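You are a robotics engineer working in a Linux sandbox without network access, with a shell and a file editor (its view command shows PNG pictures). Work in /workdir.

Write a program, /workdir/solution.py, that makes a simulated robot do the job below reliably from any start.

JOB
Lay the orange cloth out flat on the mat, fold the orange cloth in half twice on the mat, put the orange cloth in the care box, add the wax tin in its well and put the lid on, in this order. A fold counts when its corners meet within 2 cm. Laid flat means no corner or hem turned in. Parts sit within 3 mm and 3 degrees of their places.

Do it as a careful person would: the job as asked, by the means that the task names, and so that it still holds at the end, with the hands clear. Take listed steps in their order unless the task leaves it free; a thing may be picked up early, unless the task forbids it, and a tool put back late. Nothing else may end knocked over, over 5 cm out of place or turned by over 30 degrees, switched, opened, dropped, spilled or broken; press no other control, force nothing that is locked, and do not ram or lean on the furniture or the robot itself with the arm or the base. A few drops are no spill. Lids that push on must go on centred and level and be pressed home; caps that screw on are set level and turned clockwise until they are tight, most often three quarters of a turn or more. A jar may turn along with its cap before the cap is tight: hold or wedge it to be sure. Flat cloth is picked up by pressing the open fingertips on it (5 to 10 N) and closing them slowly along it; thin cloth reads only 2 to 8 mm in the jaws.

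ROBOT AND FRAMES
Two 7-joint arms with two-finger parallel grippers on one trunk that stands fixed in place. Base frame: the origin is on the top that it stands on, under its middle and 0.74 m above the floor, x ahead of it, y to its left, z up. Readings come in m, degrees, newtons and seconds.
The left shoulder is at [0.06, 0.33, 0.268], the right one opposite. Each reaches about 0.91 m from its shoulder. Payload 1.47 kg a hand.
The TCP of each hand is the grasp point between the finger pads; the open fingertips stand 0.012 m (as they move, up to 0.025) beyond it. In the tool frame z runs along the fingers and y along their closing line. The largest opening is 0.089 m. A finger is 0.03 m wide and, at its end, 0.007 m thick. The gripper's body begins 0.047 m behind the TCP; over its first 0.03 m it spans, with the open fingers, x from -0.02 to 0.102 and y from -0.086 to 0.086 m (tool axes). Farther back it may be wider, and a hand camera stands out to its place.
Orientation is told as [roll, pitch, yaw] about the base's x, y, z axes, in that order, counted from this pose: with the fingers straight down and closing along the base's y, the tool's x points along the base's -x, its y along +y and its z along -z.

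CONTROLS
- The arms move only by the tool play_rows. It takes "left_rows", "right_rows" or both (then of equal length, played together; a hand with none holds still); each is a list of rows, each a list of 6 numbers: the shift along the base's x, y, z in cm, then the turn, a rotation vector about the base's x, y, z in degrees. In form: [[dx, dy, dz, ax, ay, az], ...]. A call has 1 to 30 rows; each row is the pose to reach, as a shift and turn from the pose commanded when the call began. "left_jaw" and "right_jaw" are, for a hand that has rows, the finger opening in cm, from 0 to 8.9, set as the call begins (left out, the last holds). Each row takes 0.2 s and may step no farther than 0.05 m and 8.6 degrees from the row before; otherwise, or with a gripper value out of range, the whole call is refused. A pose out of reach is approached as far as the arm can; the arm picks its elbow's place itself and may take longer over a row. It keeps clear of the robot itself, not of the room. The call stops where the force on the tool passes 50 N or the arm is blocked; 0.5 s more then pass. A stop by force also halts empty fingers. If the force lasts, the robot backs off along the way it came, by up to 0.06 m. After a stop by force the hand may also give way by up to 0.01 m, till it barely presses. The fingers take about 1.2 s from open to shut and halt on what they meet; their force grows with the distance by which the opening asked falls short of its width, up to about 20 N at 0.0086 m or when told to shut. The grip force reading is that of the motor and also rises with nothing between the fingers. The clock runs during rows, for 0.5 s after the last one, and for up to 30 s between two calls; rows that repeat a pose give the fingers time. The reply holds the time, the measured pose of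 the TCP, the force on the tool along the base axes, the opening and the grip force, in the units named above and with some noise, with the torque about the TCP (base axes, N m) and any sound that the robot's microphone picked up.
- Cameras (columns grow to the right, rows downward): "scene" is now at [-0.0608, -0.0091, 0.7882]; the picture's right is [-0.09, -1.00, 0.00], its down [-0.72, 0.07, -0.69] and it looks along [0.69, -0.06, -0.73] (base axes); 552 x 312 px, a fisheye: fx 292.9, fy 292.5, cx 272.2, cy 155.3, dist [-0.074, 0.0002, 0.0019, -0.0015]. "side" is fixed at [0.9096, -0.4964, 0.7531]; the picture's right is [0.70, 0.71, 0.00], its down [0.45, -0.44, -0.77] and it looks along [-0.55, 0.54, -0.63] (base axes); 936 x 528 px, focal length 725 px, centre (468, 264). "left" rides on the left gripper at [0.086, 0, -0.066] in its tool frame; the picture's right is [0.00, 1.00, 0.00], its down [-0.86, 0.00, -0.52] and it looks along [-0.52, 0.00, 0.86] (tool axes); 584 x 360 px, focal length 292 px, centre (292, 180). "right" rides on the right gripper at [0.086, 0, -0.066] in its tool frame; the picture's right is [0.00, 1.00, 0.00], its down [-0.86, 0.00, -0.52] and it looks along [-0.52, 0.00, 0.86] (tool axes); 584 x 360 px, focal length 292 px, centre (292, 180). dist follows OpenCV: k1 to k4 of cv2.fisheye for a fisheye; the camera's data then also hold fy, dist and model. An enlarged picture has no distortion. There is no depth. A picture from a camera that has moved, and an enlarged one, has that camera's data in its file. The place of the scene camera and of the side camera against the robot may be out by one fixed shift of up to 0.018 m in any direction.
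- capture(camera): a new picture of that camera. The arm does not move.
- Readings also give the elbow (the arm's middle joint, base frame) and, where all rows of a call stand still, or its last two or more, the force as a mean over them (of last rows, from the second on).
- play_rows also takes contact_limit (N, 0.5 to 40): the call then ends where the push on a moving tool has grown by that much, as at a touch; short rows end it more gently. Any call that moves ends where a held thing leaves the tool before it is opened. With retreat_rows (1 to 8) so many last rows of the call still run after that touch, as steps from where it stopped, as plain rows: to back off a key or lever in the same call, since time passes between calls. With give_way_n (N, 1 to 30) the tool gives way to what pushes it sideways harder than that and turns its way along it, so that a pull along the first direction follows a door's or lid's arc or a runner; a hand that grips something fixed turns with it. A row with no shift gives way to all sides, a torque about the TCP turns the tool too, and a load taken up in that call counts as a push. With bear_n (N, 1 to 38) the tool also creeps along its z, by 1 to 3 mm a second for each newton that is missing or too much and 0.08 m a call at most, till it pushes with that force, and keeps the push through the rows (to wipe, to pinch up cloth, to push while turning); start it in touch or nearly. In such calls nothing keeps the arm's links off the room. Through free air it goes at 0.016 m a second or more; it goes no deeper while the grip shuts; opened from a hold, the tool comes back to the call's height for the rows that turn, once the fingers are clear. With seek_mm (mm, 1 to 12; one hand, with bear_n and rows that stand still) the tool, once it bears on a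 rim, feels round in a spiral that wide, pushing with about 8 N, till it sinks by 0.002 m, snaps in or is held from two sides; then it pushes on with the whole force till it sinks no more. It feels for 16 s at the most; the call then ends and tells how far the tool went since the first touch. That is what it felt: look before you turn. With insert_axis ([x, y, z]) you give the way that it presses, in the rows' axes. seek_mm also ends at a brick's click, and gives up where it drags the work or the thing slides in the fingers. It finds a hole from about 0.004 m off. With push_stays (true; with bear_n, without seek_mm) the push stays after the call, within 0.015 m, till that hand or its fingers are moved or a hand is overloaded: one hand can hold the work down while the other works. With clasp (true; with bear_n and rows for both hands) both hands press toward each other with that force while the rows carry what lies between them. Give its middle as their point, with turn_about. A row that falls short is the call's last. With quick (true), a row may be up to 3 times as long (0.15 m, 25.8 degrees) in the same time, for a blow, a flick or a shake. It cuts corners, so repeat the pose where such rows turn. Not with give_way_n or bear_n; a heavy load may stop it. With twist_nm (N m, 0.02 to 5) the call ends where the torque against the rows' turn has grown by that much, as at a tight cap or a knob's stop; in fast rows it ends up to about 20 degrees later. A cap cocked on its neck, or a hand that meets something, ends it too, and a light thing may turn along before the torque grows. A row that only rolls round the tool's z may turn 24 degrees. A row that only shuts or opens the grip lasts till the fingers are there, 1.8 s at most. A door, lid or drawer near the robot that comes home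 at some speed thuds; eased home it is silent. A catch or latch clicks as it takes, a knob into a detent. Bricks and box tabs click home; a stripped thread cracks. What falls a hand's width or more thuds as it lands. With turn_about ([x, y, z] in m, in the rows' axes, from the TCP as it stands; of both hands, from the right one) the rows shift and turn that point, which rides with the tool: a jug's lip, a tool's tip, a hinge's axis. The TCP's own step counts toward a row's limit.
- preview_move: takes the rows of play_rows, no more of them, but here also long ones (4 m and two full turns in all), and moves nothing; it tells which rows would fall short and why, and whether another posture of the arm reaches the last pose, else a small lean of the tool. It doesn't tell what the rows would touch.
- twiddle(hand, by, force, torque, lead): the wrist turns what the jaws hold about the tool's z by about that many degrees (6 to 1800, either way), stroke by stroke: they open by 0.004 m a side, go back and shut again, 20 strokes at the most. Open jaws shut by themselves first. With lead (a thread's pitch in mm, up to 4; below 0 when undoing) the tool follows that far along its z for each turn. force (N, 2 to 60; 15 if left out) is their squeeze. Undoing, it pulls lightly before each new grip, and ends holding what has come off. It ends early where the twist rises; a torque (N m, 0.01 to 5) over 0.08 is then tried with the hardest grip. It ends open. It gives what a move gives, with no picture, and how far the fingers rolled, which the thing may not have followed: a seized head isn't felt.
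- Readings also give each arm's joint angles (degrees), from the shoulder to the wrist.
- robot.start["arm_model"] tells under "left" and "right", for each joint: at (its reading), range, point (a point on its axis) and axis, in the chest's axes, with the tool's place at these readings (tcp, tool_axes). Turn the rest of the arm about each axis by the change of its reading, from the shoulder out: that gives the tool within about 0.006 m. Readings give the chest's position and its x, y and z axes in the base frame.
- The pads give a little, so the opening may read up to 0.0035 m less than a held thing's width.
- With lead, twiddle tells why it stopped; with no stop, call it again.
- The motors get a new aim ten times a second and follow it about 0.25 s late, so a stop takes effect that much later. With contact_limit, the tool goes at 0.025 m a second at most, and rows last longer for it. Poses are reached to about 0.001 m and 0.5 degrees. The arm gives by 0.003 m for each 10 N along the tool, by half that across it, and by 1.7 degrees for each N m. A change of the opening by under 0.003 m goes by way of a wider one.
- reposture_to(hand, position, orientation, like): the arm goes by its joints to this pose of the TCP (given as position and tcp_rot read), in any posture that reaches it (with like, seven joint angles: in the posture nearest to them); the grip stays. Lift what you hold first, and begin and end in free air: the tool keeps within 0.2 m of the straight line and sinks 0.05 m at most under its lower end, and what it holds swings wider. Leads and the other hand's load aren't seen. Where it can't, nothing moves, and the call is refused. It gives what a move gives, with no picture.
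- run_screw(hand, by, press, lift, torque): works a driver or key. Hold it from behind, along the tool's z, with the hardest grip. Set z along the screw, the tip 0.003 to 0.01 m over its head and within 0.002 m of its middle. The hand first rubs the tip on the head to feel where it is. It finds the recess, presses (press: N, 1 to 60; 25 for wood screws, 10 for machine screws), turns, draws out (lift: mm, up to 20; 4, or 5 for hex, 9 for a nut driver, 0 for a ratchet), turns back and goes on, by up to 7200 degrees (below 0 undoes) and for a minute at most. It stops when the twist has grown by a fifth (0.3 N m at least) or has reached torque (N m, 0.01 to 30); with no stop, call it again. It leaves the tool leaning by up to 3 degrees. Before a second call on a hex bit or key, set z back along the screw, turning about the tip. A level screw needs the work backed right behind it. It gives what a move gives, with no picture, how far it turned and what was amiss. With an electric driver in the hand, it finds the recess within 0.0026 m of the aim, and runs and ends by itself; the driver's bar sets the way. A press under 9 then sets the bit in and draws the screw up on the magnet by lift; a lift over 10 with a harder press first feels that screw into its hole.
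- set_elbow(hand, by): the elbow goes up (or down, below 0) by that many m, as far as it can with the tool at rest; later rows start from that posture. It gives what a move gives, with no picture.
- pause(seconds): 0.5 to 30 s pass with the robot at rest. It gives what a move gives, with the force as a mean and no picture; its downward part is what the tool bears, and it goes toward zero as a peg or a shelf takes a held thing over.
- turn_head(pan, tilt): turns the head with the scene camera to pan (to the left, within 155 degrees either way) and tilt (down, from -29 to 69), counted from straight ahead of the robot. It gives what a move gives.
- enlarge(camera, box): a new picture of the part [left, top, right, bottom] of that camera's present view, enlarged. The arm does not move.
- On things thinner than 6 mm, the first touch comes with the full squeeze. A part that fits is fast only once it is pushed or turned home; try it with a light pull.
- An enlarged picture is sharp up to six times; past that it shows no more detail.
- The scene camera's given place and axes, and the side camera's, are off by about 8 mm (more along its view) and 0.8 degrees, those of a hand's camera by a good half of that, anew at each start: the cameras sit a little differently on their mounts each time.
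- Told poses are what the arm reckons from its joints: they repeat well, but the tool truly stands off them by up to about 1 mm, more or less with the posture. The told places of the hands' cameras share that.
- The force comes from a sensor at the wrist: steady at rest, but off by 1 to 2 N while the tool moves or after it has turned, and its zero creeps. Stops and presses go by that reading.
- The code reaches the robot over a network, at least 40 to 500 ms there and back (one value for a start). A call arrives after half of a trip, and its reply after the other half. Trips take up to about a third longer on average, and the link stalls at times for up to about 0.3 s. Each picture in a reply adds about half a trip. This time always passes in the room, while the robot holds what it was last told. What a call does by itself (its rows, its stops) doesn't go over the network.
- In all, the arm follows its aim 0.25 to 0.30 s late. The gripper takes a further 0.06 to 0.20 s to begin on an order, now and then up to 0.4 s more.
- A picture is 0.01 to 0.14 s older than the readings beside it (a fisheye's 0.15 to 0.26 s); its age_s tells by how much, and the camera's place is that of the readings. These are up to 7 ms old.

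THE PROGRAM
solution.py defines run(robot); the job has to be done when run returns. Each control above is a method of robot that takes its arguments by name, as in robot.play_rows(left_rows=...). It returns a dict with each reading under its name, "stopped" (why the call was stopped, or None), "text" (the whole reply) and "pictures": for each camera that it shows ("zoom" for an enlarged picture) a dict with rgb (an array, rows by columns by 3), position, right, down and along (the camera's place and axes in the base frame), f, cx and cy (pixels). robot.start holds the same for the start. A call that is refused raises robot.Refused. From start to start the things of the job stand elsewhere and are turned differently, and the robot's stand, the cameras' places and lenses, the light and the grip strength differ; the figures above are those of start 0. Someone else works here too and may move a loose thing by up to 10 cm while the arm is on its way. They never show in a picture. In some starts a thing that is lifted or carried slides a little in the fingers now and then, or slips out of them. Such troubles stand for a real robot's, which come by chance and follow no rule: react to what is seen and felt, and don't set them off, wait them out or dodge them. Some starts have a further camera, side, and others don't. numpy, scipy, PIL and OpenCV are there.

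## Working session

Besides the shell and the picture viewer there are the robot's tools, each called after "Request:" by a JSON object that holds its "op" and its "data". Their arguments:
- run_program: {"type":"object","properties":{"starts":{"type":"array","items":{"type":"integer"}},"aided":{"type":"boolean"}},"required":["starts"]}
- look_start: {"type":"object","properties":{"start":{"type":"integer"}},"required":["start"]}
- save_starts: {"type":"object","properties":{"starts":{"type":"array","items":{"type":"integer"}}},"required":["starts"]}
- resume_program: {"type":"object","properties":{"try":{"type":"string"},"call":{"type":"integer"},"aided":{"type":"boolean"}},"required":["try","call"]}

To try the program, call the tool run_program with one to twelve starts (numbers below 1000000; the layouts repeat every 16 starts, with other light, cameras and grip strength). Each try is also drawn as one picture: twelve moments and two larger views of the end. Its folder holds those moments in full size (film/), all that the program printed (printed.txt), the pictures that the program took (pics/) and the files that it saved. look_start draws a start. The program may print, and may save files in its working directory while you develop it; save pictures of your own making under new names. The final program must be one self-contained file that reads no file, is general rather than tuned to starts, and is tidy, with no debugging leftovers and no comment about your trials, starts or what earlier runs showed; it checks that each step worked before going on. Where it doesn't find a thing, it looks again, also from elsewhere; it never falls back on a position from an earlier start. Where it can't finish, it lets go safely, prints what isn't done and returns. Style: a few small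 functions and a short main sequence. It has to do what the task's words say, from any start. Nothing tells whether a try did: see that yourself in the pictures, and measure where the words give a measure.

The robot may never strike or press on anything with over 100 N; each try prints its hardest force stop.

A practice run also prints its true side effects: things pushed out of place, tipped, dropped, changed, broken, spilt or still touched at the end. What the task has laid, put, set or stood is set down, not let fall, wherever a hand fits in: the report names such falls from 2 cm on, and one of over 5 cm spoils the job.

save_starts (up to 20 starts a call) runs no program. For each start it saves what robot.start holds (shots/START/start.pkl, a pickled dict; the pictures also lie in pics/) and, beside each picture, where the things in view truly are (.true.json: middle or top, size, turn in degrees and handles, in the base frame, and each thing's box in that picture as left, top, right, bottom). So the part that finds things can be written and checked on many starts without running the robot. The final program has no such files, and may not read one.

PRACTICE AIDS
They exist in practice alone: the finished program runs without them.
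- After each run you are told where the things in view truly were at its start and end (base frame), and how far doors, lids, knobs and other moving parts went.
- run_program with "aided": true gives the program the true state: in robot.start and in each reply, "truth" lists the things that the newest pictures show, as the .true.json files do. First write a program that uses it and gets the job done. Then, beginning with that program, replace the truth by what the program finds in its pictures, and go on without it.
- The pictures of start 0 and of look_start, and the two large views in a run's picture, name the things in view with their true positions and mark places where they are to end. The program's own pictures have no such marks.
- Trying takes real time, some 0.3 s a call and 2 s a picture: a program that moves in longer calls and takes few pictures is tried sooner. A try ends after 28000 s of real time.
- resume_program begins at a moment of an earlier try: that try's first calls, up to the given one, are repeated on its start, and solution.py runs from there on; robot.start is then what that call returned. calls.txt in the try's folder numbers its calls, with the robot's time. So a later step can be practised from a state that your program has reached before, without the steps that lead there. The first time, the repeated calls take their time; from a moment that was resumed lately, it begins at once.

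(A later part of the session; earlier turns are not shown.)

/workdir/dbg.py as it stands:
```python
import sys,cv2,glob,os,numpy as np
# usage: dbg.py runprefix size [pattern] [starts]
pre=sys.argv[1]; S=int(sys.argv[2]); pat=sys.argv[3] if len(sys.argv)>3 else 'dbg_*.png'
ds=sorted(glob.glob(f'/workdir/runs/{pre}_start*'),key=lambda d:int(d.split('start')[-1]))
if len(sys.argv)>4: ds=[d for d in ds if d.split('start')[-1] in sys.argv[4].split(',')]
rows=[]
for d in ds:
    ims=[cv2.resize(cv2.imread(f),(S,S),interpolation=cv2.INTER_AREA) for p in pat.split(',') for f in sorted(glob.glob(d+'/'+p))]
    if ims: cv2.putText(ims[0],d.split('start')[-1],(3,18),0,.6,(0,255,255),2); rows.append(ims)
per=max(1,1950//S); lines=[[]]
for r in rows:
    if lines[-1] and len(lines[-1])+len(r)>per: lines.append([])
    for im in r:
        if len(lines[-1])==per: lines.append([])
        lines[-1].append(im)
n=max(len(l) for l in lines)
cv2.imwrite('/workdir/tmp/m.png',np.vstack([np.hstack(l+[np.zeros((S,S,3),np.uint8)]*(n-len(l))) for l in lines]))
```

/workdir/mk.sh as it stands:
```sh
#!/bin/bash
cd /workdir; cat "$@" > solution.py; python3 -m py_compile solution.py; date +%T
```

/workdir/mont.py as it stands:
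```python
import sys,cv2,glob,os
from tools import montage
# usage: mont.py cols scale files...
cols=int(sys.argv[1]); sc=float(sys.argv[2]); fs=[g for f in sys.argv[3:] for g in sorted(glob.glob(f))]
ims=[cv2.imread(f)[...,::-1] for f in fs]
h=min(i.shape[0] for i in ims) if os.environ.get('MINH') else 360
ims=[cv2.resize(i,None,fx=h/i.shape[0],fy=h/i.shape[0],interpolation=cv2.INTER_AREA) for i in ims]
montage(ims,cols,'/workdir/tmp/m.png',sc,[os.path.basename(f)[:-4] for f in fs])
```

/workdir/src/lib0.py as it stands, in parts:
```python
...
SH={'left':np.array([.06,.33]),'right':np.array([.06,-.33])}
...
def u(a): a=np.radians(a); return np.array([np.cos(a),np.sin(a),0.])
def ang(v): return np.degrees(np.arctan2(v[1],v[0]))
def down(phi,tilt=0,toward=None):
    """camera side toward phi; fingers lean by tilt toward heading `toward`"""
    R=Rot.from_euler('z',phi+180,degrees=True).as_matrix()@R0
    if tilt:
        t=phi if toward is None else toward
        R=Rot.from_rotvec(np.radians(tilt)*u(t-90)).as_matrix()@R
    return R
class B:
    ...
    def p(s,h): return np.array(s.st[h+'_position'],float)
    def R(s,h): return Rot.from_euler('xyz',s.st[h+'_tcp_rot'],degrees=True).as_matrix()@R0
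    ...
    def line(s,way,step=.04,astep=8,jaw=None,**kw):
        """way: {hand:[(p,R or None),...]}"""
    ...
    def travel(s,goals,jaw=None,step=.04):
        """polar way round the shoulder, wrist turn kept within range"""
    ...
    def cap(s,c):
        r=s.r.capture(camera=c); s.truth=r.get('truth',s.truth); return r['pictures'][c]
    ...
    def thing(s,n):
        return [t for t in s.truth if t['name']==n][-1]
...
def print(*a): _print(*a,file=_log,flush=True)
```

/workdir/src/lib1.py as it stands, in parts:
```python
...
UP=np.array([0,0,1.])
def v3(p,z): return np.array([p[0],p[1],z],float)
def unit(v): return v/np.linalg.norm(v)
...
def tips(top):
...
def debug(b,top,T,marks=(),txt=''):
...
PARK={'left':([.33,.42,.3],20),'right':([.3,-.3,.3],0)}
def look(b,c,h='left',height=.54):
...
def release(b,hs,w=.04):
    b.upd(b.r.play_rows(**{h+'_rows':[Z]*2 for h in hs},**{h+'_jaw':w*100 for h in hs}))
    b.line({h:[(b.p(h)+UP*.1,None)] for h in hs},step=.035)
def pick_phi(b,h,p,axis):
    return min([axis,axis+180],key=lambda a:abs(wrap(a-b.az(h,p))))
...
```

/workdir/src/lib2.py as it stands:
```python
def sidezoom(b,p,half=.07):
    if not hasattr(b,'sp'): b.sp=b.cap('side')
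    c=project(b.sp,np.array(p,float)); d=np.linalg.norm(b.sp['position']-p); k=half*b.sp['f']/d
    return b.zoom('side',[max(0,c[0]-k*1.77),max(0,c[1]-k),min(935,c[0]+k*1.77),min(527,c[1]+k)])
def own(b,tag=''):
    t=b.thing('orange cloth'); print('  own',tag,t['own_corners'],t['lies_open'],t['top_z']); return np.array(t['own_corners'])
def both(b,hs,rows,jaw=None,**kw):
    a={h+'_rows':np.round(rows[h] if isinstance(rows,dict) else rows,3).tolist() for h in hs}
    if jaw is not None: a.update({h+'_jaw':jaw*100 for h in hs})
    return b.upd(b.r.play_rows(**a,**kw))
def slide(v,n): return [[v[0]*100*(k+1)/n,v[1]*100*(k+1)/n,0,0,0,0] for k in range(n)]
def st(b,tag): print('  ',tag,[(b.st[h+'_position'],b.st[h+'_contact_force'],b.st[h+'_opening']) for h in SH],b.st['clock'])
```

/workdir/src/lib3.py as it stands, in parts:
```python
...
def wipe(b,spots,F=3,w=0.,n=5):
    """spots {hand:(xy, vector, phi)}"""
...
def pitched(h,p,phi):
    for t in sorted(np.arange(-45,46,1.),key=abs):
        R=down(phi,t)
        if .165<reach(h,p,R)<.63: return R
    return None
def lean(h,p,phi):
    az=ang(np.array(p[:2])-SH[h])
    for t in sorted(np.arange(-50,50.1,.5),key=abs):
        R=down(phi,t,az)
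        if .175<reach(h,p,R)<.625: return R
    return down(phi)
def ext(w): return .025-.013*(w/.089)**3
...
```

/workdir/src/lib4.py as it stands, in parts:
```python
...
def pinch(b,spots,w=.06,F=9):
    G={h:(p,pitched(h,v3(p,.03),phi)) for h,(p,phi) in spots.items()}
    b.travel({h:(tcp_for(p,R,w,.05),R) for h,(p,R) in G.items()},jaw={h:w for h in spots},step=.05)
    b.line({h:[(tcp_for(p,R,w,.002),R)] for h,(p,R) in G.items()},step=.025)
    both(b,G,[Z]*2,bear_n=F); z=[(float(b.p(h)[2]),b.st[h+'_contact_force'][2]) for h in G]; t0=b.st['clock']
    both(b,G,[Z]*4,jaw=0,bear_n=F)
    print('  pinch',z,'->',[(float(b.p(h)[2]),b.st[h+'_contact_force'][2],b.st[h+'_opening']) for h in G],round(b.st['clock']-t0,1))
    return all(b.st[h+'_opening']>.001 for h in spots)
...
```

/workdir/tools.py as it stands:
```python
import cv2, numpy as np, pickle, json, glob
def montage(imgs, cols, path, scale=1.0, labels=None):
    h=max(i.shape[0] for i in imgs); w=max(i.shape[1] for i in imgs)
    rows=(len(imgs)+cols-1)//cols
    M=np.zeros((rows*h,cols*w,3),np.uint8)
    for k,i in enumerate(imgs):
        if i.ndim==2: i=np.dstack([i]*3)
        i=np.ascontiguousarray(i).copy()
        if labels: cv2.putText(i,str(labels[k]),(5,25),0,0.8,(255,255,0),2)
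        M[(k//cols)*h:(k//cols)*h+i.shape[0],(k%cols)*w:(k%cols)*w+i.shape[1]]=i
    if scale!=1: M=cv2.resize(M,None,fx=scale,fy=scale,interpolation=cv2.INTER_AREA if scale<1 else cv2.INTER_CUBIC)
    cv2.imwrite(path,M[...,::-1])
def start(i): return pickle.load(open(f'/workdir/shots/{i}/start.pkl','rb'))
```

View /workdir/start0/pics/000_scene.png

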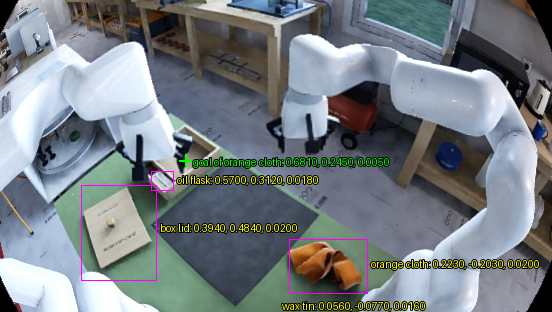

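View /workdir/start0/pics/000_side.png

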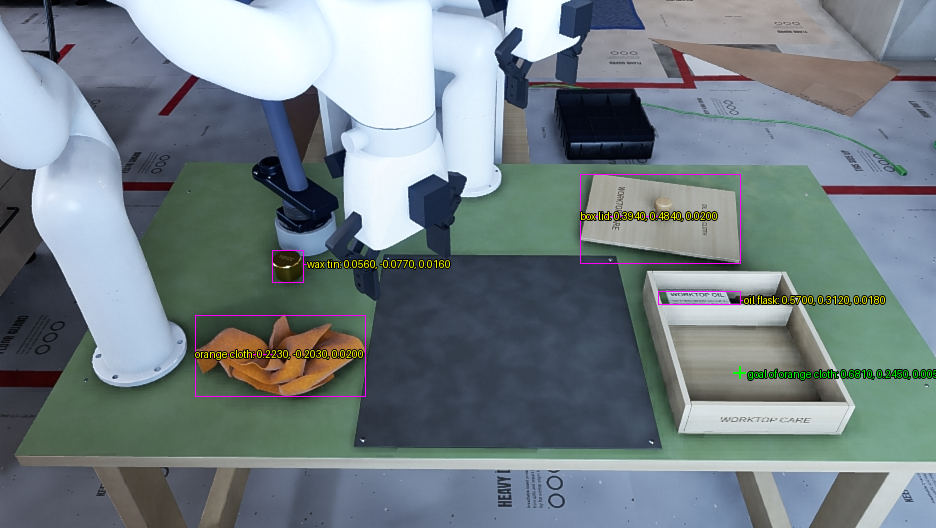

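```bash
cd /workdir && ls runs/013_start9 runs/013_start9/pics; cat runs/013_start9/calls.txt | tail -60 | cut -c1-150; cat runs/013_start9/log.txt; cat shots/0/pics/*scene*.true.json | head -c 3000
```

```text
runs/013_start9:
calls.txt
dbg_00.png
dbg_01.png
film
film.png
log.txt
pics
printed.txt
solution.py
trace.txt

runs/013_start9/pics:
092_left.json
092_left.png
094_left.json
094_left.png
100_left.json
100_left.png
101_right.json
101_right.png
104_side.json
104_side.png
105_zoom.json
105_zoom.png
109_left.json
109_left.png
110_right.json
110_right.png
113_left.json
113_left.png
114_right.json
114_right.png
116_left.json
116_left.png
122_left.json
122_left.png
123_right.json
123_right.png
126_zoom.json
126_zoom.png
130_left.json
130_left.png
131_right.json
131_right.png
134_left.json
134_left.png
135_right.json
135_right.png
137_left.json
137_left.png
51 131.3 s play_rows
52 131.4 s capture
53 137.1 s play_rows
54 138.7 s play_rows
55 139.9 s play_rows
56 143.0 s play_rows
57 143.1 s capture
58 147.7 s play_rows
59 149.6 s play_rows
60 151.4 s play_rows
61 157.8 s play_rows
62 161.5 s play_rows
63 162.8 s play_rows
64 162.9 s capture
65 169.2 s play_rows
66 171.9 s play_rows
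67 173.1 s play_rows
68 177.1 s play_rows
69 177.2 s capture
70 178.1 s play_rows
71 178.2 s capture
72 180.9 s play_rows
73 181.9 s play_rows
74 183.0 s play_rows
75 189.2 s play_rows
76 189.4 s capture
77 189.5 s capture
78 193.0 s play_rows
79 194.9 s play_rows
80 195.0 s capture
81 195.2 s enlarge
82 199.9 s play_rows
83 200.9 s play_rows
84 201.0 s capture
85 201.2 s capture
86 203.1 s play_rows
87 204.1 s play_rows
88 204.2 s capture
89 204.4 s capture
90 208.3 s play_rows
91 208.4 s capture
92 212.6 s play_rows
93 214.6 s play_rows
94 215.7 s play_rows
95 219.7 s play_rows
96 219.8 s capture
97 220.0 s capture
98 222.5 s play_rows
99 223.5 s play_rows
100 223.6 s enlarge
101 227.3 s play_rows
102 228.4 s play_rows
103 228.5 s capture
104 228.7 s capture
105 230.6 s play_rows
106 231.7 s play_rows
107 231.8 s capture
108 231.9 s capture
109 235.8 s play_rows
110 235.9 s capture
  own  [[0.204, -0.018, 0.004], [0.198, 0.269, 0.004], [0.428, 0.28, 0.004], [0.427, -0.008, 0.004]] 0.87 0.019
  pinch [(0.0273, 13.6), (0.0251, 15.4)] -> [(0.0315, 10.4, 0.0024), (0.0293, 9.2, 0.0036)] 6.2
   STOP 194.9 stopped in row 4 (right hand): the force on the tool changed by as much as was asked; the commanded pose now l
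   taut [([0.4741, 0.2422, 0.3433], [0.0, -0.7, 0.2], 0.0024), ([0.4742, 0.0354, 0.3427], [0.0, 0.9, 0.5], 0.0032)] 194.9
0.2170614270080592 0.20288843986209168
  own hang [[0.458, 0.034, 0.298], [0.492, 0.25, 0.295], [0.479, 0.294, 0.111], [0.476, 0.018, 0.088]] 0.22 0.339
   down [([0.1958, 0.2338, 0.032], [-1.7, 2.2, 14.6], 0.0024), ([0.1887, 0.0465, 0.0294], [-0.1, -4.2, 7.0], 0.0032)] 200.9
  own down [[0.175, 0.028, 0.003], [0.213, 0.247, 0.004], [0.441, 0.289, 0.005], [0.448, 0.015, 0.004]] 0.87 0.023
   open [([0.189, 0.2759, 0.0272], [0.2, -11.3, 12.6], 0.0624), ([0.1817, 0.0052, 0.025], [0.4, 4.8, 6.0], 0.0609)] 203.1
   STOP 204.1 stopped in row 2 (left hand): the held thing left the tool; the commanded pose is now the measured one
  cloth [[0.168, -0.006, 0.004], [0.183, 0.27, 0.004], [0.442, 0.289, 0.006], [0.448, 0.015, 0.004]] 0.97 0.021 area 0.961 t 208.3
  own  [[0.168, -0.006, 0.004], [0.183, 0.27, 0.004], [0.442, 0.289, 0.006], [0.448, 0.015, 0.004]] 0.97 0.021
  pinch [(0.025, 12.6), (0.0255, 9.9)] -> [(0.0297, 9.0, 0.0104), (0.0297, 8.7, 0.0024)] 4.0
   STOP 223.5 stopped in row 2 (left hand): the force on the tool changed by as much as was asked; the commanded pose now li
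   taut [([0.1723, 0.2754, 0.3397], [0.0, -0.4, -0.1], 0.0032), ([0.1742, 0.0035, 0.3406], [0.2, -0.2, 0.0], 0.0024)] 223.5
0.24806568555731306 0.2677774890469586
  own hang [[0.166, -0.028, 0.093], [0.178, 0.254, 0.093], [0.172, 0.282, 0.305], [0.17, -0.009, 0.287]] 0.09 0.337
   down [([0.4117, 0.2728, 0.0358], [1.4, -1.3, 9.4], 0.0032), ([0.4107, 0.0062, 0.0306], [1.9, -3.1, 8.2], 0.0024)] 228.4
  own down [[0.224, -0.026, 0.004], [0.243, 0.249, 0.004], [0.414, 0.281, 0.004], [0.382, -0.009, 0.004]] 0.68 0.036
   open [([0.4496, 0.2796, 0.026], [-1.8, -0.7, 3.9], 0.06), ([0.4482, 0.002, 0.0261], [-4.4, -0.7, 7.3], 0.0612)] 230.6
  cloth [[0.224, -0.026, 0.004], [0.243, 0.249, 0.004], [0.414, 0.279, 0.004], [0.379, -0.01, 0.004]] 0.73 0.023 area 0.704 t 235.8
{"time_s": 0.0, "things": [{"name": "orange cloth", "centre": [0.223, -0.203, 0.02], "corners": [[0.149, -0.285, 0.018], [0.296, -0.207, 0.021], [0.286, -0.102, 0.006], [0.142, -0.234, 0.021]], "top_z": 0.055, "own_corners": [[0.155, -0.285, 0.001], [0.232, -0.215, 0.001], [0.22, -0.117, 0.001], [0.168, -0.154, 0.034]], "lies_open": 0.22, "box": [289, 239, 367, 293]}, {"name": "mat", "top": [0.403, 0.064, 0.003], "size": [0.39, 0.39], "yaw": 45.0}, {"name": "care box", "top": [0.681, 0.245, 0.005], "size": [0.191, 0.183], "yaw": 45.0}, {"name": "wax tin", "centre": [0.056, -0.077, 0.016], "size": [0.046, 0.046, 0.032], "yaw": 25.0, "tilt": 0, "foot_top_z": [0.0, 0.032], "box": [282, 317, 300, 334]}, {"name": "box lid", "centre": [0.394, 0.484, 0.02], "size": [0.211, 0.262, 0.039], "yaw": -58.0, "tilt": 0, "foot_top_z": [0.0, 0.039], "box": [81, 185, 156, 280]}, {"name": "oil flask", "centre": [0.57, 0.312, 0.018], "size": [0.126, 0.04, 0.026], "yaw": 45.0, "tilt": 0, "foot_top_z": [0.005, 0.031], "box": [151, 171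, 173, 190]}]}
```

```bash
cd /workdir && python3 mont.py 3 1 runs/013_start9/pics/109_left.png runs/013_start9/pics/110_right.png runs/013_start9/pics/105_zoom.png runs/013_start9/pics/113_left.png runs/013_start9/pics/114_right.png runs/013_start9/pics/116_left.png
```

```text
(no output)
```

View /workdir/tmp/m.png

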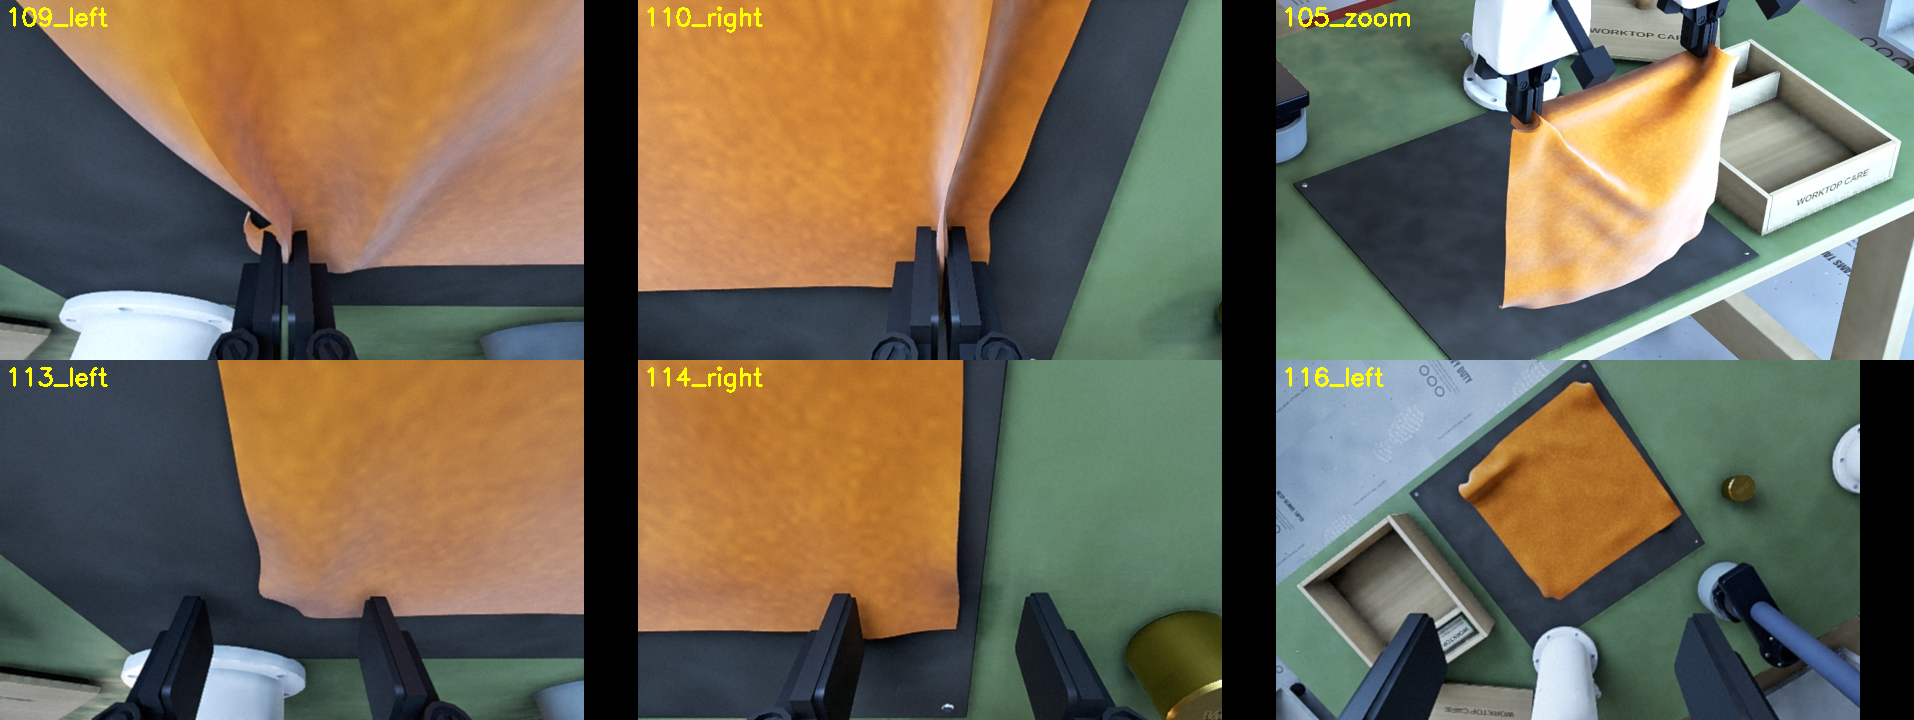

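View /workdir/runs/013_start9/dbg_00.png

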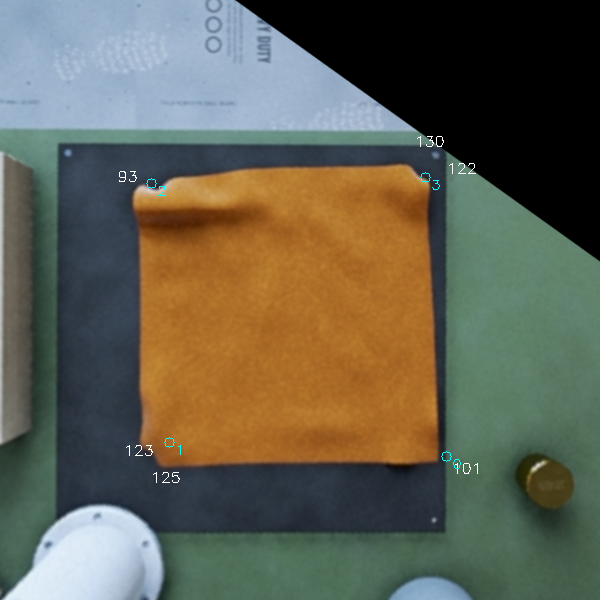

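```bash
cd /workdir && cat > src/e11.py <<'EOF'
def tip(b,h): return b.p(h)+b.R(h)[:,2]*.025
def refresh(b,h,C,bd,close,ins=.075,up=.06,back=.03):
    bv=u(bd)[:2]; p=C+bv*ins; phi=pick_phi(b,h,p,close+90)
    if not pinch(b,{h:(p,phi)}):
        b.line({h:[(b.p(h)+UP*.05,None)]}); return False
    q=b.p(h)
    b.line({h:[(q+u(bd)*.005+UP*up,None)]},step=.025); sidezoom(b,v3(p,.02),.06)
    b.line({h:[(q+u(bd)*(.005+back*.3)+UP*up*.55,None),(q+u(bd)*(.005+back)+UP*.003,None)]},step=.015); sidezoom(b,v3(p,.02),.06)
    both(b,[h],[Z]*2,bear_n=5)
    both(b,[h],slide(-bv*(back+.008),7),jaw=.062,bear_n=5)
    b.line({h:[(b.p(h)+UP*.06,None)]},step=.03); b.line({h:[(q+UP*.08,None)]},step=.03); sidezoom(b,v3(p,.02),.06); b.cap(h); own(b,'fix')
def run(robot):
    b=B(robot); b.st=robot.play_rows(left_rows=[Z]); O=np.array([.325,.14]); es=90
    b.travel({'left':(PARK['left'][0],down(20))},step=.05)
    refresh(b,'right',np.array([.466,.004]),135,135)
    b.travel({'right':(PARK['right'][0],down(0))},step=.05)
    wipe(b,{'left':(np.array([.432,.283]),np.array([.025,.004]),60)})
    refresh(b,'left',np.array([.162,.293]),-45,-90)
    top=look(b,O); debug(b,top,tips(top)[0])
EOF
./mk.sh src/lib[0-4].py src/e11.py
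```

```text
07:14:35
```

Request:
{"op": "resume_program", "data": {"try": "runs/013_start9", "call": 91, "aided": true}}

```text
start 9: the program ran to its end; ended at 264 s after 40 calls; force stops 0; side effects: none; picture: runs/014_start9/film.png
truly, at the start (base frame, m): orange cloth middle [0.372, -0.189, 0.017], its own corners [[0.357, -0.3, 0.001], [0.364, -0.204, 0.001], [0.281, -0.125, 0.001], [0.492, -0.16, 0.001]], 33% lying open; mat top [0.29, 0.18, 0.003], turned 90.0 degrees; care box top [0.359, 0.505, 0.005], turned 90.0 degrees; wax tin middle [0.153, -0.107, 0.016], turned -87.0 degrees; box lid middle [0.009, 0.589, 0.02], turned 49.0 degrees; care box middle [0.329, 0.505, 0.028], turned 90.0 degrees; oil flask middle [0.233, 0.474, 0.018], turned 90.0 degrees
truly, at the end (base frame, m): orange cloth middle [0.325, 0.133, 0.008], its own corners [[0.183, -0.008, 0.004], [0.209, 0.236, 0.007], [0.458, 0.279, 0.006], [0.418, 0.047, 0.004]], 82% lying open; mat top [0.29, 0.18, 0.003], turned 90.0 degrees; care box top [0.359, 0.505, 0.005], turned 90.0 degrees; wax tin middle [0.153, -0.107, 0.016], turned -87.0 degrees; box lid middle [0.009, 0.589, 0.02], turned 49.0 degrees
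```

```bash
cd /workdir; cat runs/014_start9/log.txt; ls runs/014_start9/pics | grep png | tr '\n' ' '; python3 mont.py 3 1 runs/014_start9/pics/*zoom.png runs/014_start9/dbg_00.png
```

```text
  pinch [(0.0256, 10.2)] -> [(0.0295, 8.9, 0.0027)] 6.3
  own fix [[0.193, -0.019, 0.004], [0.203, 0.25, 0.004], [0.468, 0.265, 0.013], [0.418, 0.047, 0.004]] 0.87 0.028
wipe [(0.0288, [-0.2, 0.0, 0.9])] [(0.0271, [-4.5, -0.7, 5.0])]
  own  [[0.193, -0.019, 0.004], [0.203, 0.25, 0.004], [0.473, 0.262, 0.014], [0.418, 0.047, 0.004]] 0.87 0.028
  pinch [(0.0276, 10.8)] -> [(0.0315, 9.0, 0.0116)] 3.3
  own fix [[0.183, -0.008, 0.004], [0.209, 0.236, 0.007], [0.458, 0.279, 0.006], [0.418, 0.047, 0.004]] 0.82 0.037
  cloth [[0.183, -0.008, 0.004], [0.209, 0.236, 0.007], [0.458, 0.279, 0.006], [0.418, 0.047, 0.004]] 0.82 0.037 area 0.787 t 263.7
117_left.png 127_side.png 128_zoom.png 130_zoom.png 135_zoom.png 136_right.png 144_left.png 151_zoom.png 153_zoom.png 158_zoom.png 159_left.png 161_left.png 
```

View /workdir/tmp/m.png

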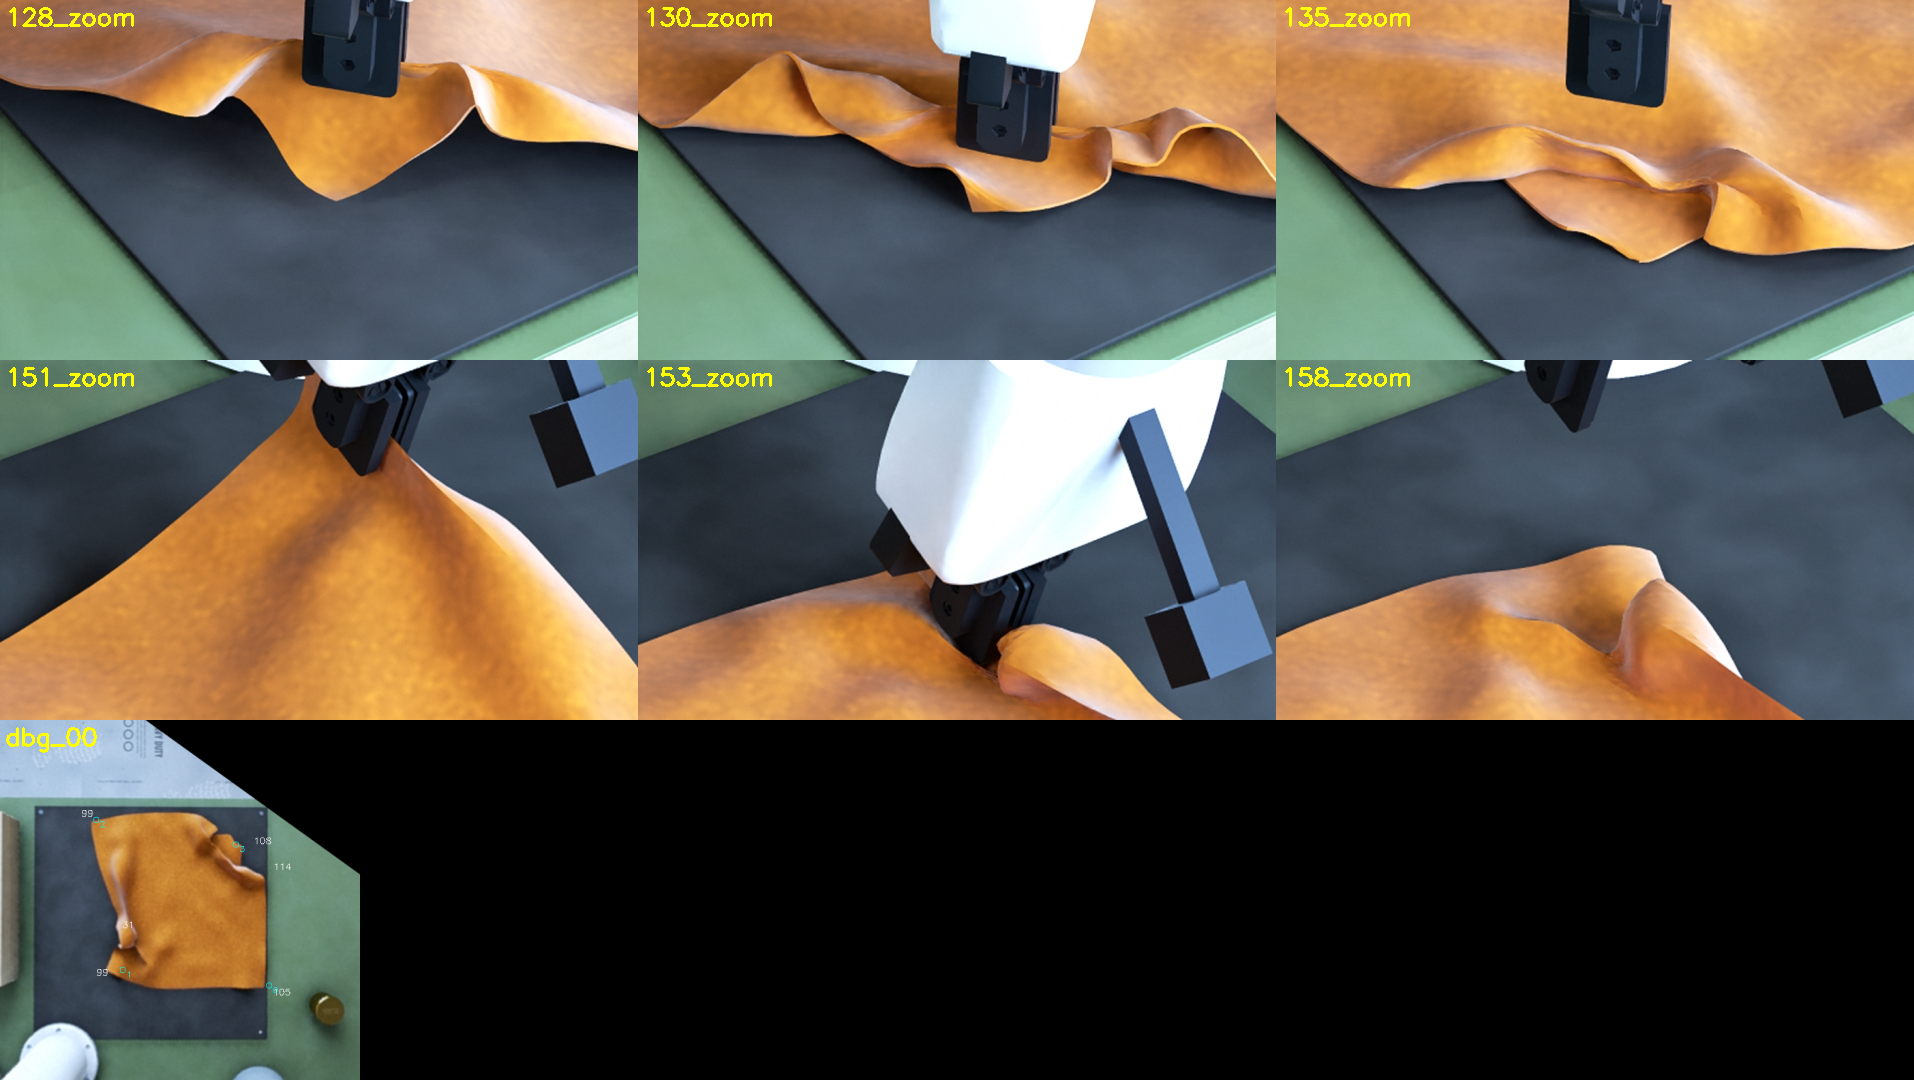

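```bash
cd /workdir && python3 mont.py 3 1 runs/013_start9/pics/094_left.png runs/013_start9/pics/100_left.png runs/013_start9/pics/101_right.png runs/014_start9/pics/136_right.png runs/014_start9/pics/144_left.png runs/014_start9/pics/159_left.png; sed -n 1,40p runs/014_start9/trace.txt | cut -c1-400 | awk -F'|' '{print substr($1,1,6) $2}' | cut -c1-110 | sed -n 2,12p
```

```text
216.0  [0.4134, 0.0557, 0.0762] [0.3, 0.0, -135.0] F[0.0, 0.1, 0.1] o0.0597 q[-13.9, 53.7, 74.0, 111.0, -58.8,
217.1  [0.4127, 0.0575, 0.0269] [-0.2, -0.2, -134.9] F[0.3, 0.1, 0.3] o0.0597 q[-10.6, 57.0, 67.8, 110.9, -62.
218.1  [0.4129, 0.0575, 0.0256] [0.1, 0.0, -135.0] F[-0.8, -2.3, 10.2] o0.0604 q[-10.4, 56.8, 67.5, 111.1, -63
224.4  [0.4158, 0.0565, 0.0295] [0.0, 0.5, -135.3] F[3.0, -1.9, 8.9] o0.0027 q[-10.9, 56.3, 67.8, 111.3, -62.8
225.8  [0.4087, 0.0604, 0.0847] [-0.3, 0.0, -135.1] F[0.1, 0.2, 0.1] o0.0027 q[-13.5, 52.1, 74.1, 110.8, -56.5
227.8  [0.3913, 0.0811, 0.0324] [-0.2, -0.1, -135.1] F[0.3, 0.3, 0.6] o0.0027 q[-6.4, 55.6, 67.2, 110.3, -60.9
229.1  [0.3915, 0.0809, 0.031] [-0.2, 0.0, -135.1] F[-0.1, 0.1, 1.1] o0.0027 q[-6.3, 55.7, 67.0, 110.4, -61.1,
231.1  [0.4186, 0.0541, 0.0258] [-0.2, 0.0, -135.1] F[0.3, 0.1, 0.2] o0.0615 q[-10.3, 55.5, 66.1, 110.9, -61.2
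232.2  [0.4175, 0.0542, 0.0861] [-0.2, 0.1, -135.1] F[0.0, -0.1, 0.6] o0.0615 q[-14.0, 50.8, 73.1, 110.7, -55.
233.2  [0.4158, 0.0564, 0.1095] [-0.2, 0.0, -135.1] F[-0.1, 0.3, 0.3] o0.0615 q[-14.7, 48.9, 75.4, 109.8, -52.
236.2  [0.3004, -0.2999, 0.3003] [-0.2, -0.1, -179.9] F[0.1, 0.0, 0.4] o0.0615 q[-106.5, 68.2, 144.2, 140.2, -
```

View /workdir/tmp/m.png

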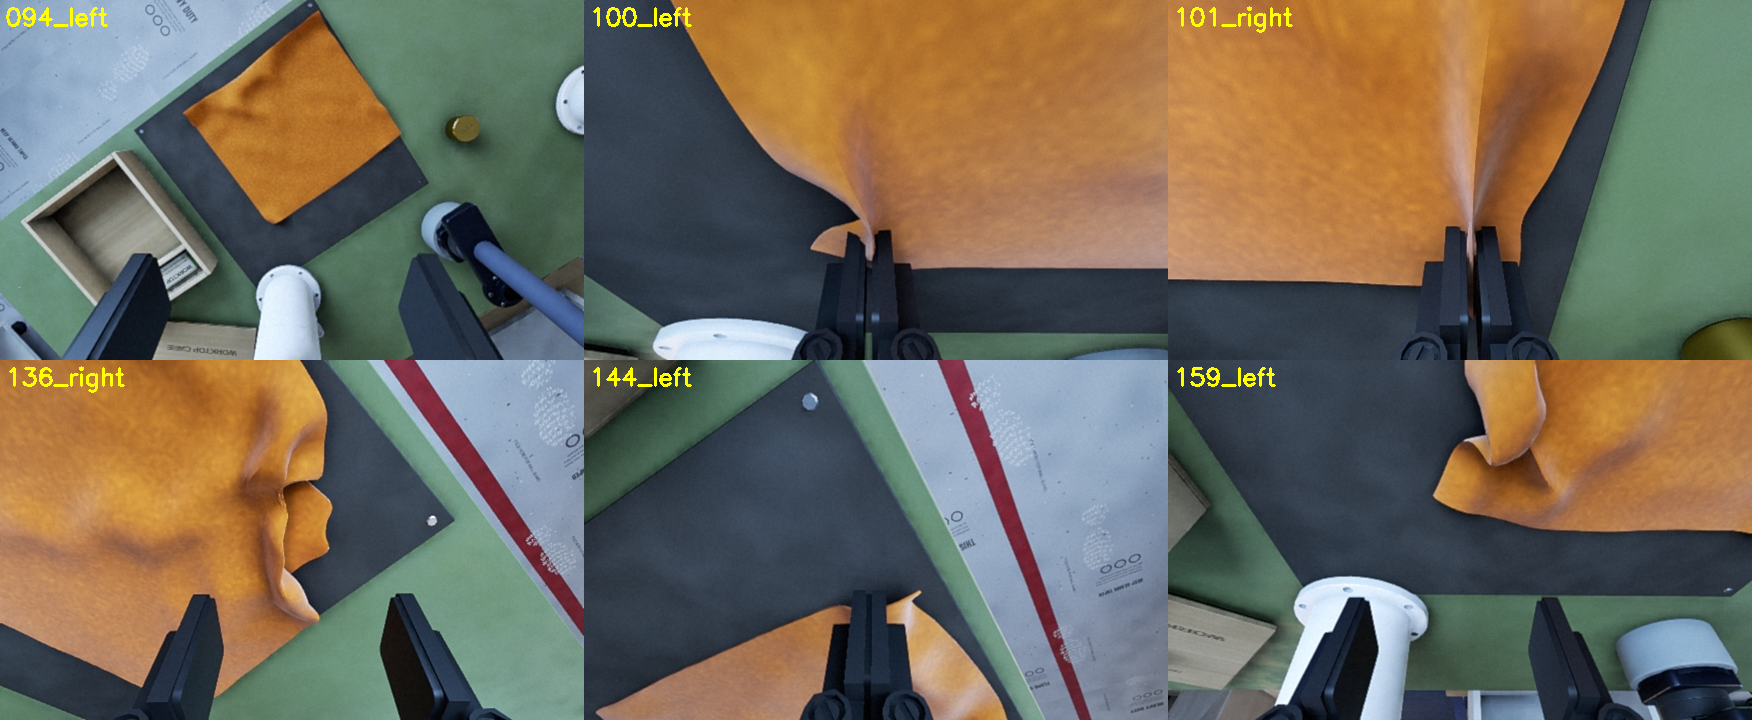

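```bash
cd /workdir && cat > src/lib5.py <<'EOF'
def tip(b,h): return b.p(h)+b.R(h)[:,2]*ext(b.st[h+'_opening'])
def press(b,hs,F):
    for k in range(3):
        both(b,hs,[Z]*2,bear_n=F)
        if all(b.st[h+'_contact_force'][2]>.55*F for h in hs): return
def go(b,way,**kw):
    """line that goes on after the stop for a thing that left the tool"""
    r=b.line(way,**kw)
    if r['stopped'] and 'left the tool' in r['stopped']: r=b.line({h:w[-1:] for h,w in way.items()},**kw)
    return r
def rise(b,hs,dz=.07): go(b,{h:[(b.p(h)+UP*dz,None)] for h in hs},step=.035)
def pose(h,p,phi,roll=0,toward=0):
    """fingertips at p"""
    R=pitched(h,p+UP*.025,phi) if p[2]<.03 else None
    if R is None: R=lean(h,p+UP*.025,phi)
    if roll: R=Rot.from_rotvec(np.radians(roll)*u(toward-90)).as_matrix()@R
    return p-R[:,2]*.025+UP*abs(R[2,0])*.015*(p[2]<.03),R
def pair(b,keys,phis,step=.04,**kw):
    """keys: centre, heading, span[, roll toward heading-90]"""
    way={h:[] for h in SH}
    for c,th,sp,*r in keys:
        for h,sg in (('left',1),('right',-1)): way[h].append(pose(h,c+sg*u(th)*sp/2,th+phis[h],r[0] if r else 0,th-90))
    return b.line(way,step=step,**kw)
def span(b): return np.linalg.norm(tip(b,'left')-tip(b,'right'))
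def lay(b,cr,cl,O,es,toward,w=.06,pics=False):
    e=unit(cl-cr); th=ang(e); body=(1 if toward else -1)*u(th-90)[:2]
    pr,pl=cr+e*(w/2+.008)+body*.013,cl-e*(w/2+.008)+body*.013
    phis={'left':-90,'right':-90}
    if not pinch(b,{'left':(pl,th-90),'right':(pr,th-90)},w): release(b,SH); return
    if pics: b.cap('left');b.cap('right')
    n=u(es-90)[:2]; E=u(es)[:2]; d=-n if toward else n
    end=O+d*(.137 if toward else .19); c=(pl+pr)/2; sp=np.linalg.norm(pl-pr); top=end-d*(.38 if toward else .33)
    pair(b,[(v3(c+(top-c)*.25,.15),th,min(sp,.19)),(v3(top,.31),es,.18)],phis,.05)
    pair(b,[(v3(top,.31),es,.25)],phis,.007,contact_limit=1); sp=span(b)-.006; print('span',sp)
    if pics: sidezoom(b,v3(top,.2),.18); own(b,'hang')
    K=((.37,.21),(.27,.18),(.16,.12),(.07,.055),(.015,.02)) if toward else ((.33,.25),(.25,.19),(.16,.13),(.07,.06),(0,.02))
    pair(b,[(v3(end-d*k,z),es,sp) for k,z in K]+[(v3(end,.005),es,sp-.01)]*toward,phis,.035)
    if toward:
        press(b,SH,8); st(b,'down')
        if pics: b.cap('left');b.cap('right')
        both(b,SH,{h:[r[:2]+[-.3*((k+1)/6)**2]+r[3:] for k,r in enumerate(slide(sg*E*.03+d*.004,6))] for h,sg in (('left',1),('right',-1))},jaw=w,bear_n=8); st(b,'open')
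    else: both(b,SH,{h:slide(sg*E*.03,4) for h,sg in (('left',1),('right',-1))},jaw=.04)
    rise(b,SH)
def fold1(b,mr,ml,O,es,w=.06):
    """mr, ml: middles of the right and left hems"""
    e=unit(ml-mr); th=ang(e); pr,pl=mr+e*.016,ml-e*.016; phis={'left':0,'right':0}
    for h,p in (('left',pl),('right',pr)): phis[h]=pick_phi(b,h,p,th)-th
    phis={'left':180,'right':0} if 0 else {'left':0,'right':0}
    if not pinch(b,{'left':(pl,th+phis['left']),'right':(pr,th+phis['right'])},w): release(b,SH); return
    b.cap('left');b.cap('right')
    c=(pl+pr)/2; sp=np.linalg.norm(pl-pr); n=u(es-90)[:2]; d=-n; end=O+d*.05
    pair(b,[(v3(c,.09),th,sp),(v3(c+n*.06,.17),th,sp),(v3(end-d*.23,.19),es,sp)],phis,.035); sidezoom(b,v3(end-d*.23,.1),.16); own(b,'hang')
    pair(b,[(v3(end-d*k,z),es,sp,r) for k,z,r in ((.21,.135,10),(.13,.1,20),(.06,.05,30),(0,.018,35))],phis,.03); sidezoom(b,v3(O,.03),.13); own(b,'down')
    both(b,SH,[Z]*2,jaw=.018)
    go(b,{h:[(b.p(h)+v3(d*.045,.02),None),(b.p(h)+v3(d*.05,.08),None)] for h in SH},step=.02); sidezoom(b,v3(O,.03),.13)
def shot(b,O,txt=''):
    top=look(b,O); debug(b,top,tips(top)[0],[],txt); return np.array(b.thing('orange cloth')['own_corners'])[:,:2]
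EOF
cat > src/e12.py <<'EOF'
def run(robot):
    b=B(robot); b.st=robot.play_rows(left_rows=[Z]); O=np.array([.325,.14]); es=90
    lay(b,np.array([.464,.002]),np.array([.452,.298]),O,es,False)
    C=shot(b,O,'away')
    lay(b,C[0],C[1],O,es,True,pics=True)
    C=shot(b,O,'toward')
    fold1(b,(C[0]+C[3])/2,(C[1]+C[2])/2,O,es)
    C=shot(b,O,'fold')
EOF
./mk.sh src/lib[0-5].py src/e12.py
```

```text
07:20:38
```

Request:
{"op": "resume_program", "data": {"try": "runs/013_start9", "call": 91, "aided": true}}

```text
start 9: the program ran to its end; ended at 283 s after 45 calls; force stops 0; side effects: none; picture: runs/015_start9/film.png
truly, at the start (base frame, m): orange cloth middle [0.372, -0.189, 0.017], its own corners [[0.357, -0.3, 0.001], [0.364, -0.204, 0.001], [0.281, -0.125, 0.001], [0.492, -0.16, 0.001]], 33% lying open; mat top [0.29, 0.18, 0.003], turned 90.0 degrees; care box top [0.359, 0.505, 0.005], turned 90.0 degrees; wax tin middle [0.153, -0.107, 0.016], turned -87.0 degrees; box lid middle [0.009, 0.589, 0.02], turned 49.0 degrees; care box middle [0.329, 0.505, 0.028], turned 90.0 degrees; oil flask middle [0.233, 0.474, 0.018], turned 90.0 degrees
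truly, at the end (base frame, m): orange cloth middle [0.383, 0.149, 0.008], its own corners [[0.442, -0.005, 0.004], [0.426, 0.264, 0.009], [0.43, 0.306, 0.004], [0.45, 0.015, 0.004]], 50% lying open; mat top [0.29, 0.18, 0.003], turned 90.0 degrees; wax tin middle [0.153, -0.107, 0.016], turned -87.0 degrees; box lid middle [0.009, 0.589, 0.02], turned 49.0 degrees; oil flask middle [0.233, 0.474, 0.018], turned 90.0 degrees; care box middle [0.329, 0.505, 0.028], turned 90.0 degrees
```

```bash
cd /workdir; R=runs/015_start9; cat $R/log.txt; python3 mont.py 4 0.75 $R/pics/*zoom.png $(ls $R/pics/*_left.png | sed -n '2,3p') $(ls $R/pics/*_right.png | sed -n '1,2p'); cp tmp/m.png tmp/m2.png; python3 dbg.py 015 500
```

```text
  pinch [(0.0252, 12.3), (0.0253, 10.3)] -> [(0.0301, 8.1, 0.0024), (0.0317, 8.8, 0.0065)] 4.5
   STOP 223.1 stopped in row 2 (right hand): the force on the tool changed by as much as was asked; the commanded pose now l
span 0.1853864119655712
  cloth [[0.244, -0.01, 0.014], [0.23, 0.279, 0.004], [0.521, 0.243, -0.003], [0.509, 0.03, -0.011]] 0.88 0.03 area 0.845 t 233.7
  pinch [(0.0267, 11.8), (0.0251, 13.1)] -> [(0.0308, 14.0, 0.0024), (0.0295, 5.1, 0.0027)] 4.3
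   STOP 247.3 stopped in row 2 (left hand): the force on the tool changed by as much as was asked; the commanded pose now li
span 0.18335687061229114
  own hang [[0.552, 0.025, 0.295], [0.574, 0.241, 0.28], [0.585, 0.282, 0.086], [0.556, 0.02, 0.086]] 0.21 0.32
   down [([0.203, 0.2263, 0.0431], [4.7, -0.2, 6.9], 0.0024), ([0.1892, 0.0523, 0.0294], [-0.3, -2.7, 7.1], 0.0024)] 252.8
   open [([0.1936, 0.2581, 0.0333], [-0.1, 0.3, -0.4], 0.0597), ([0.1855, 0.0258, 0.0249], [0.6, 4.2, 6.8], 0.0615)] 255.1
  cloth [[0.175, 0.004, 0.009], [0.2, 0.232, 0.004], [0.453, 0.297, 0.004], [0.459, 0.002, 0.004]] 0.89 0.032 area 0.884 t 258.8
  pinch [(0.0263, 3.1), (0.0254, 10.5)] -> [(0.0306, 6.3, 0.0036), (0.0295, 9.4, 0.0032)] 6.3
  own hang [[0.485, 0.004, 0.063], [0.498, 0.241, 0.069], [0.497, 0.309, 0.085], [0.489, 0.02, 0.064]] 0.15 0.204
  own down [[0.441, -0.005, 0.004], [0.425, 0.264, 0.009], [0.427, 0.307, 0.004], [0.45, 0.015, 0.004]] 0.45 0.065
  cloth [[0.442, -0.005, 0.004], [0.426, 0.264, 0.009], [0.43, 0.306, 0.004], [0.45, 0.015, 0.004]] 0.5 0.029 area 0.211 t 283.0
```

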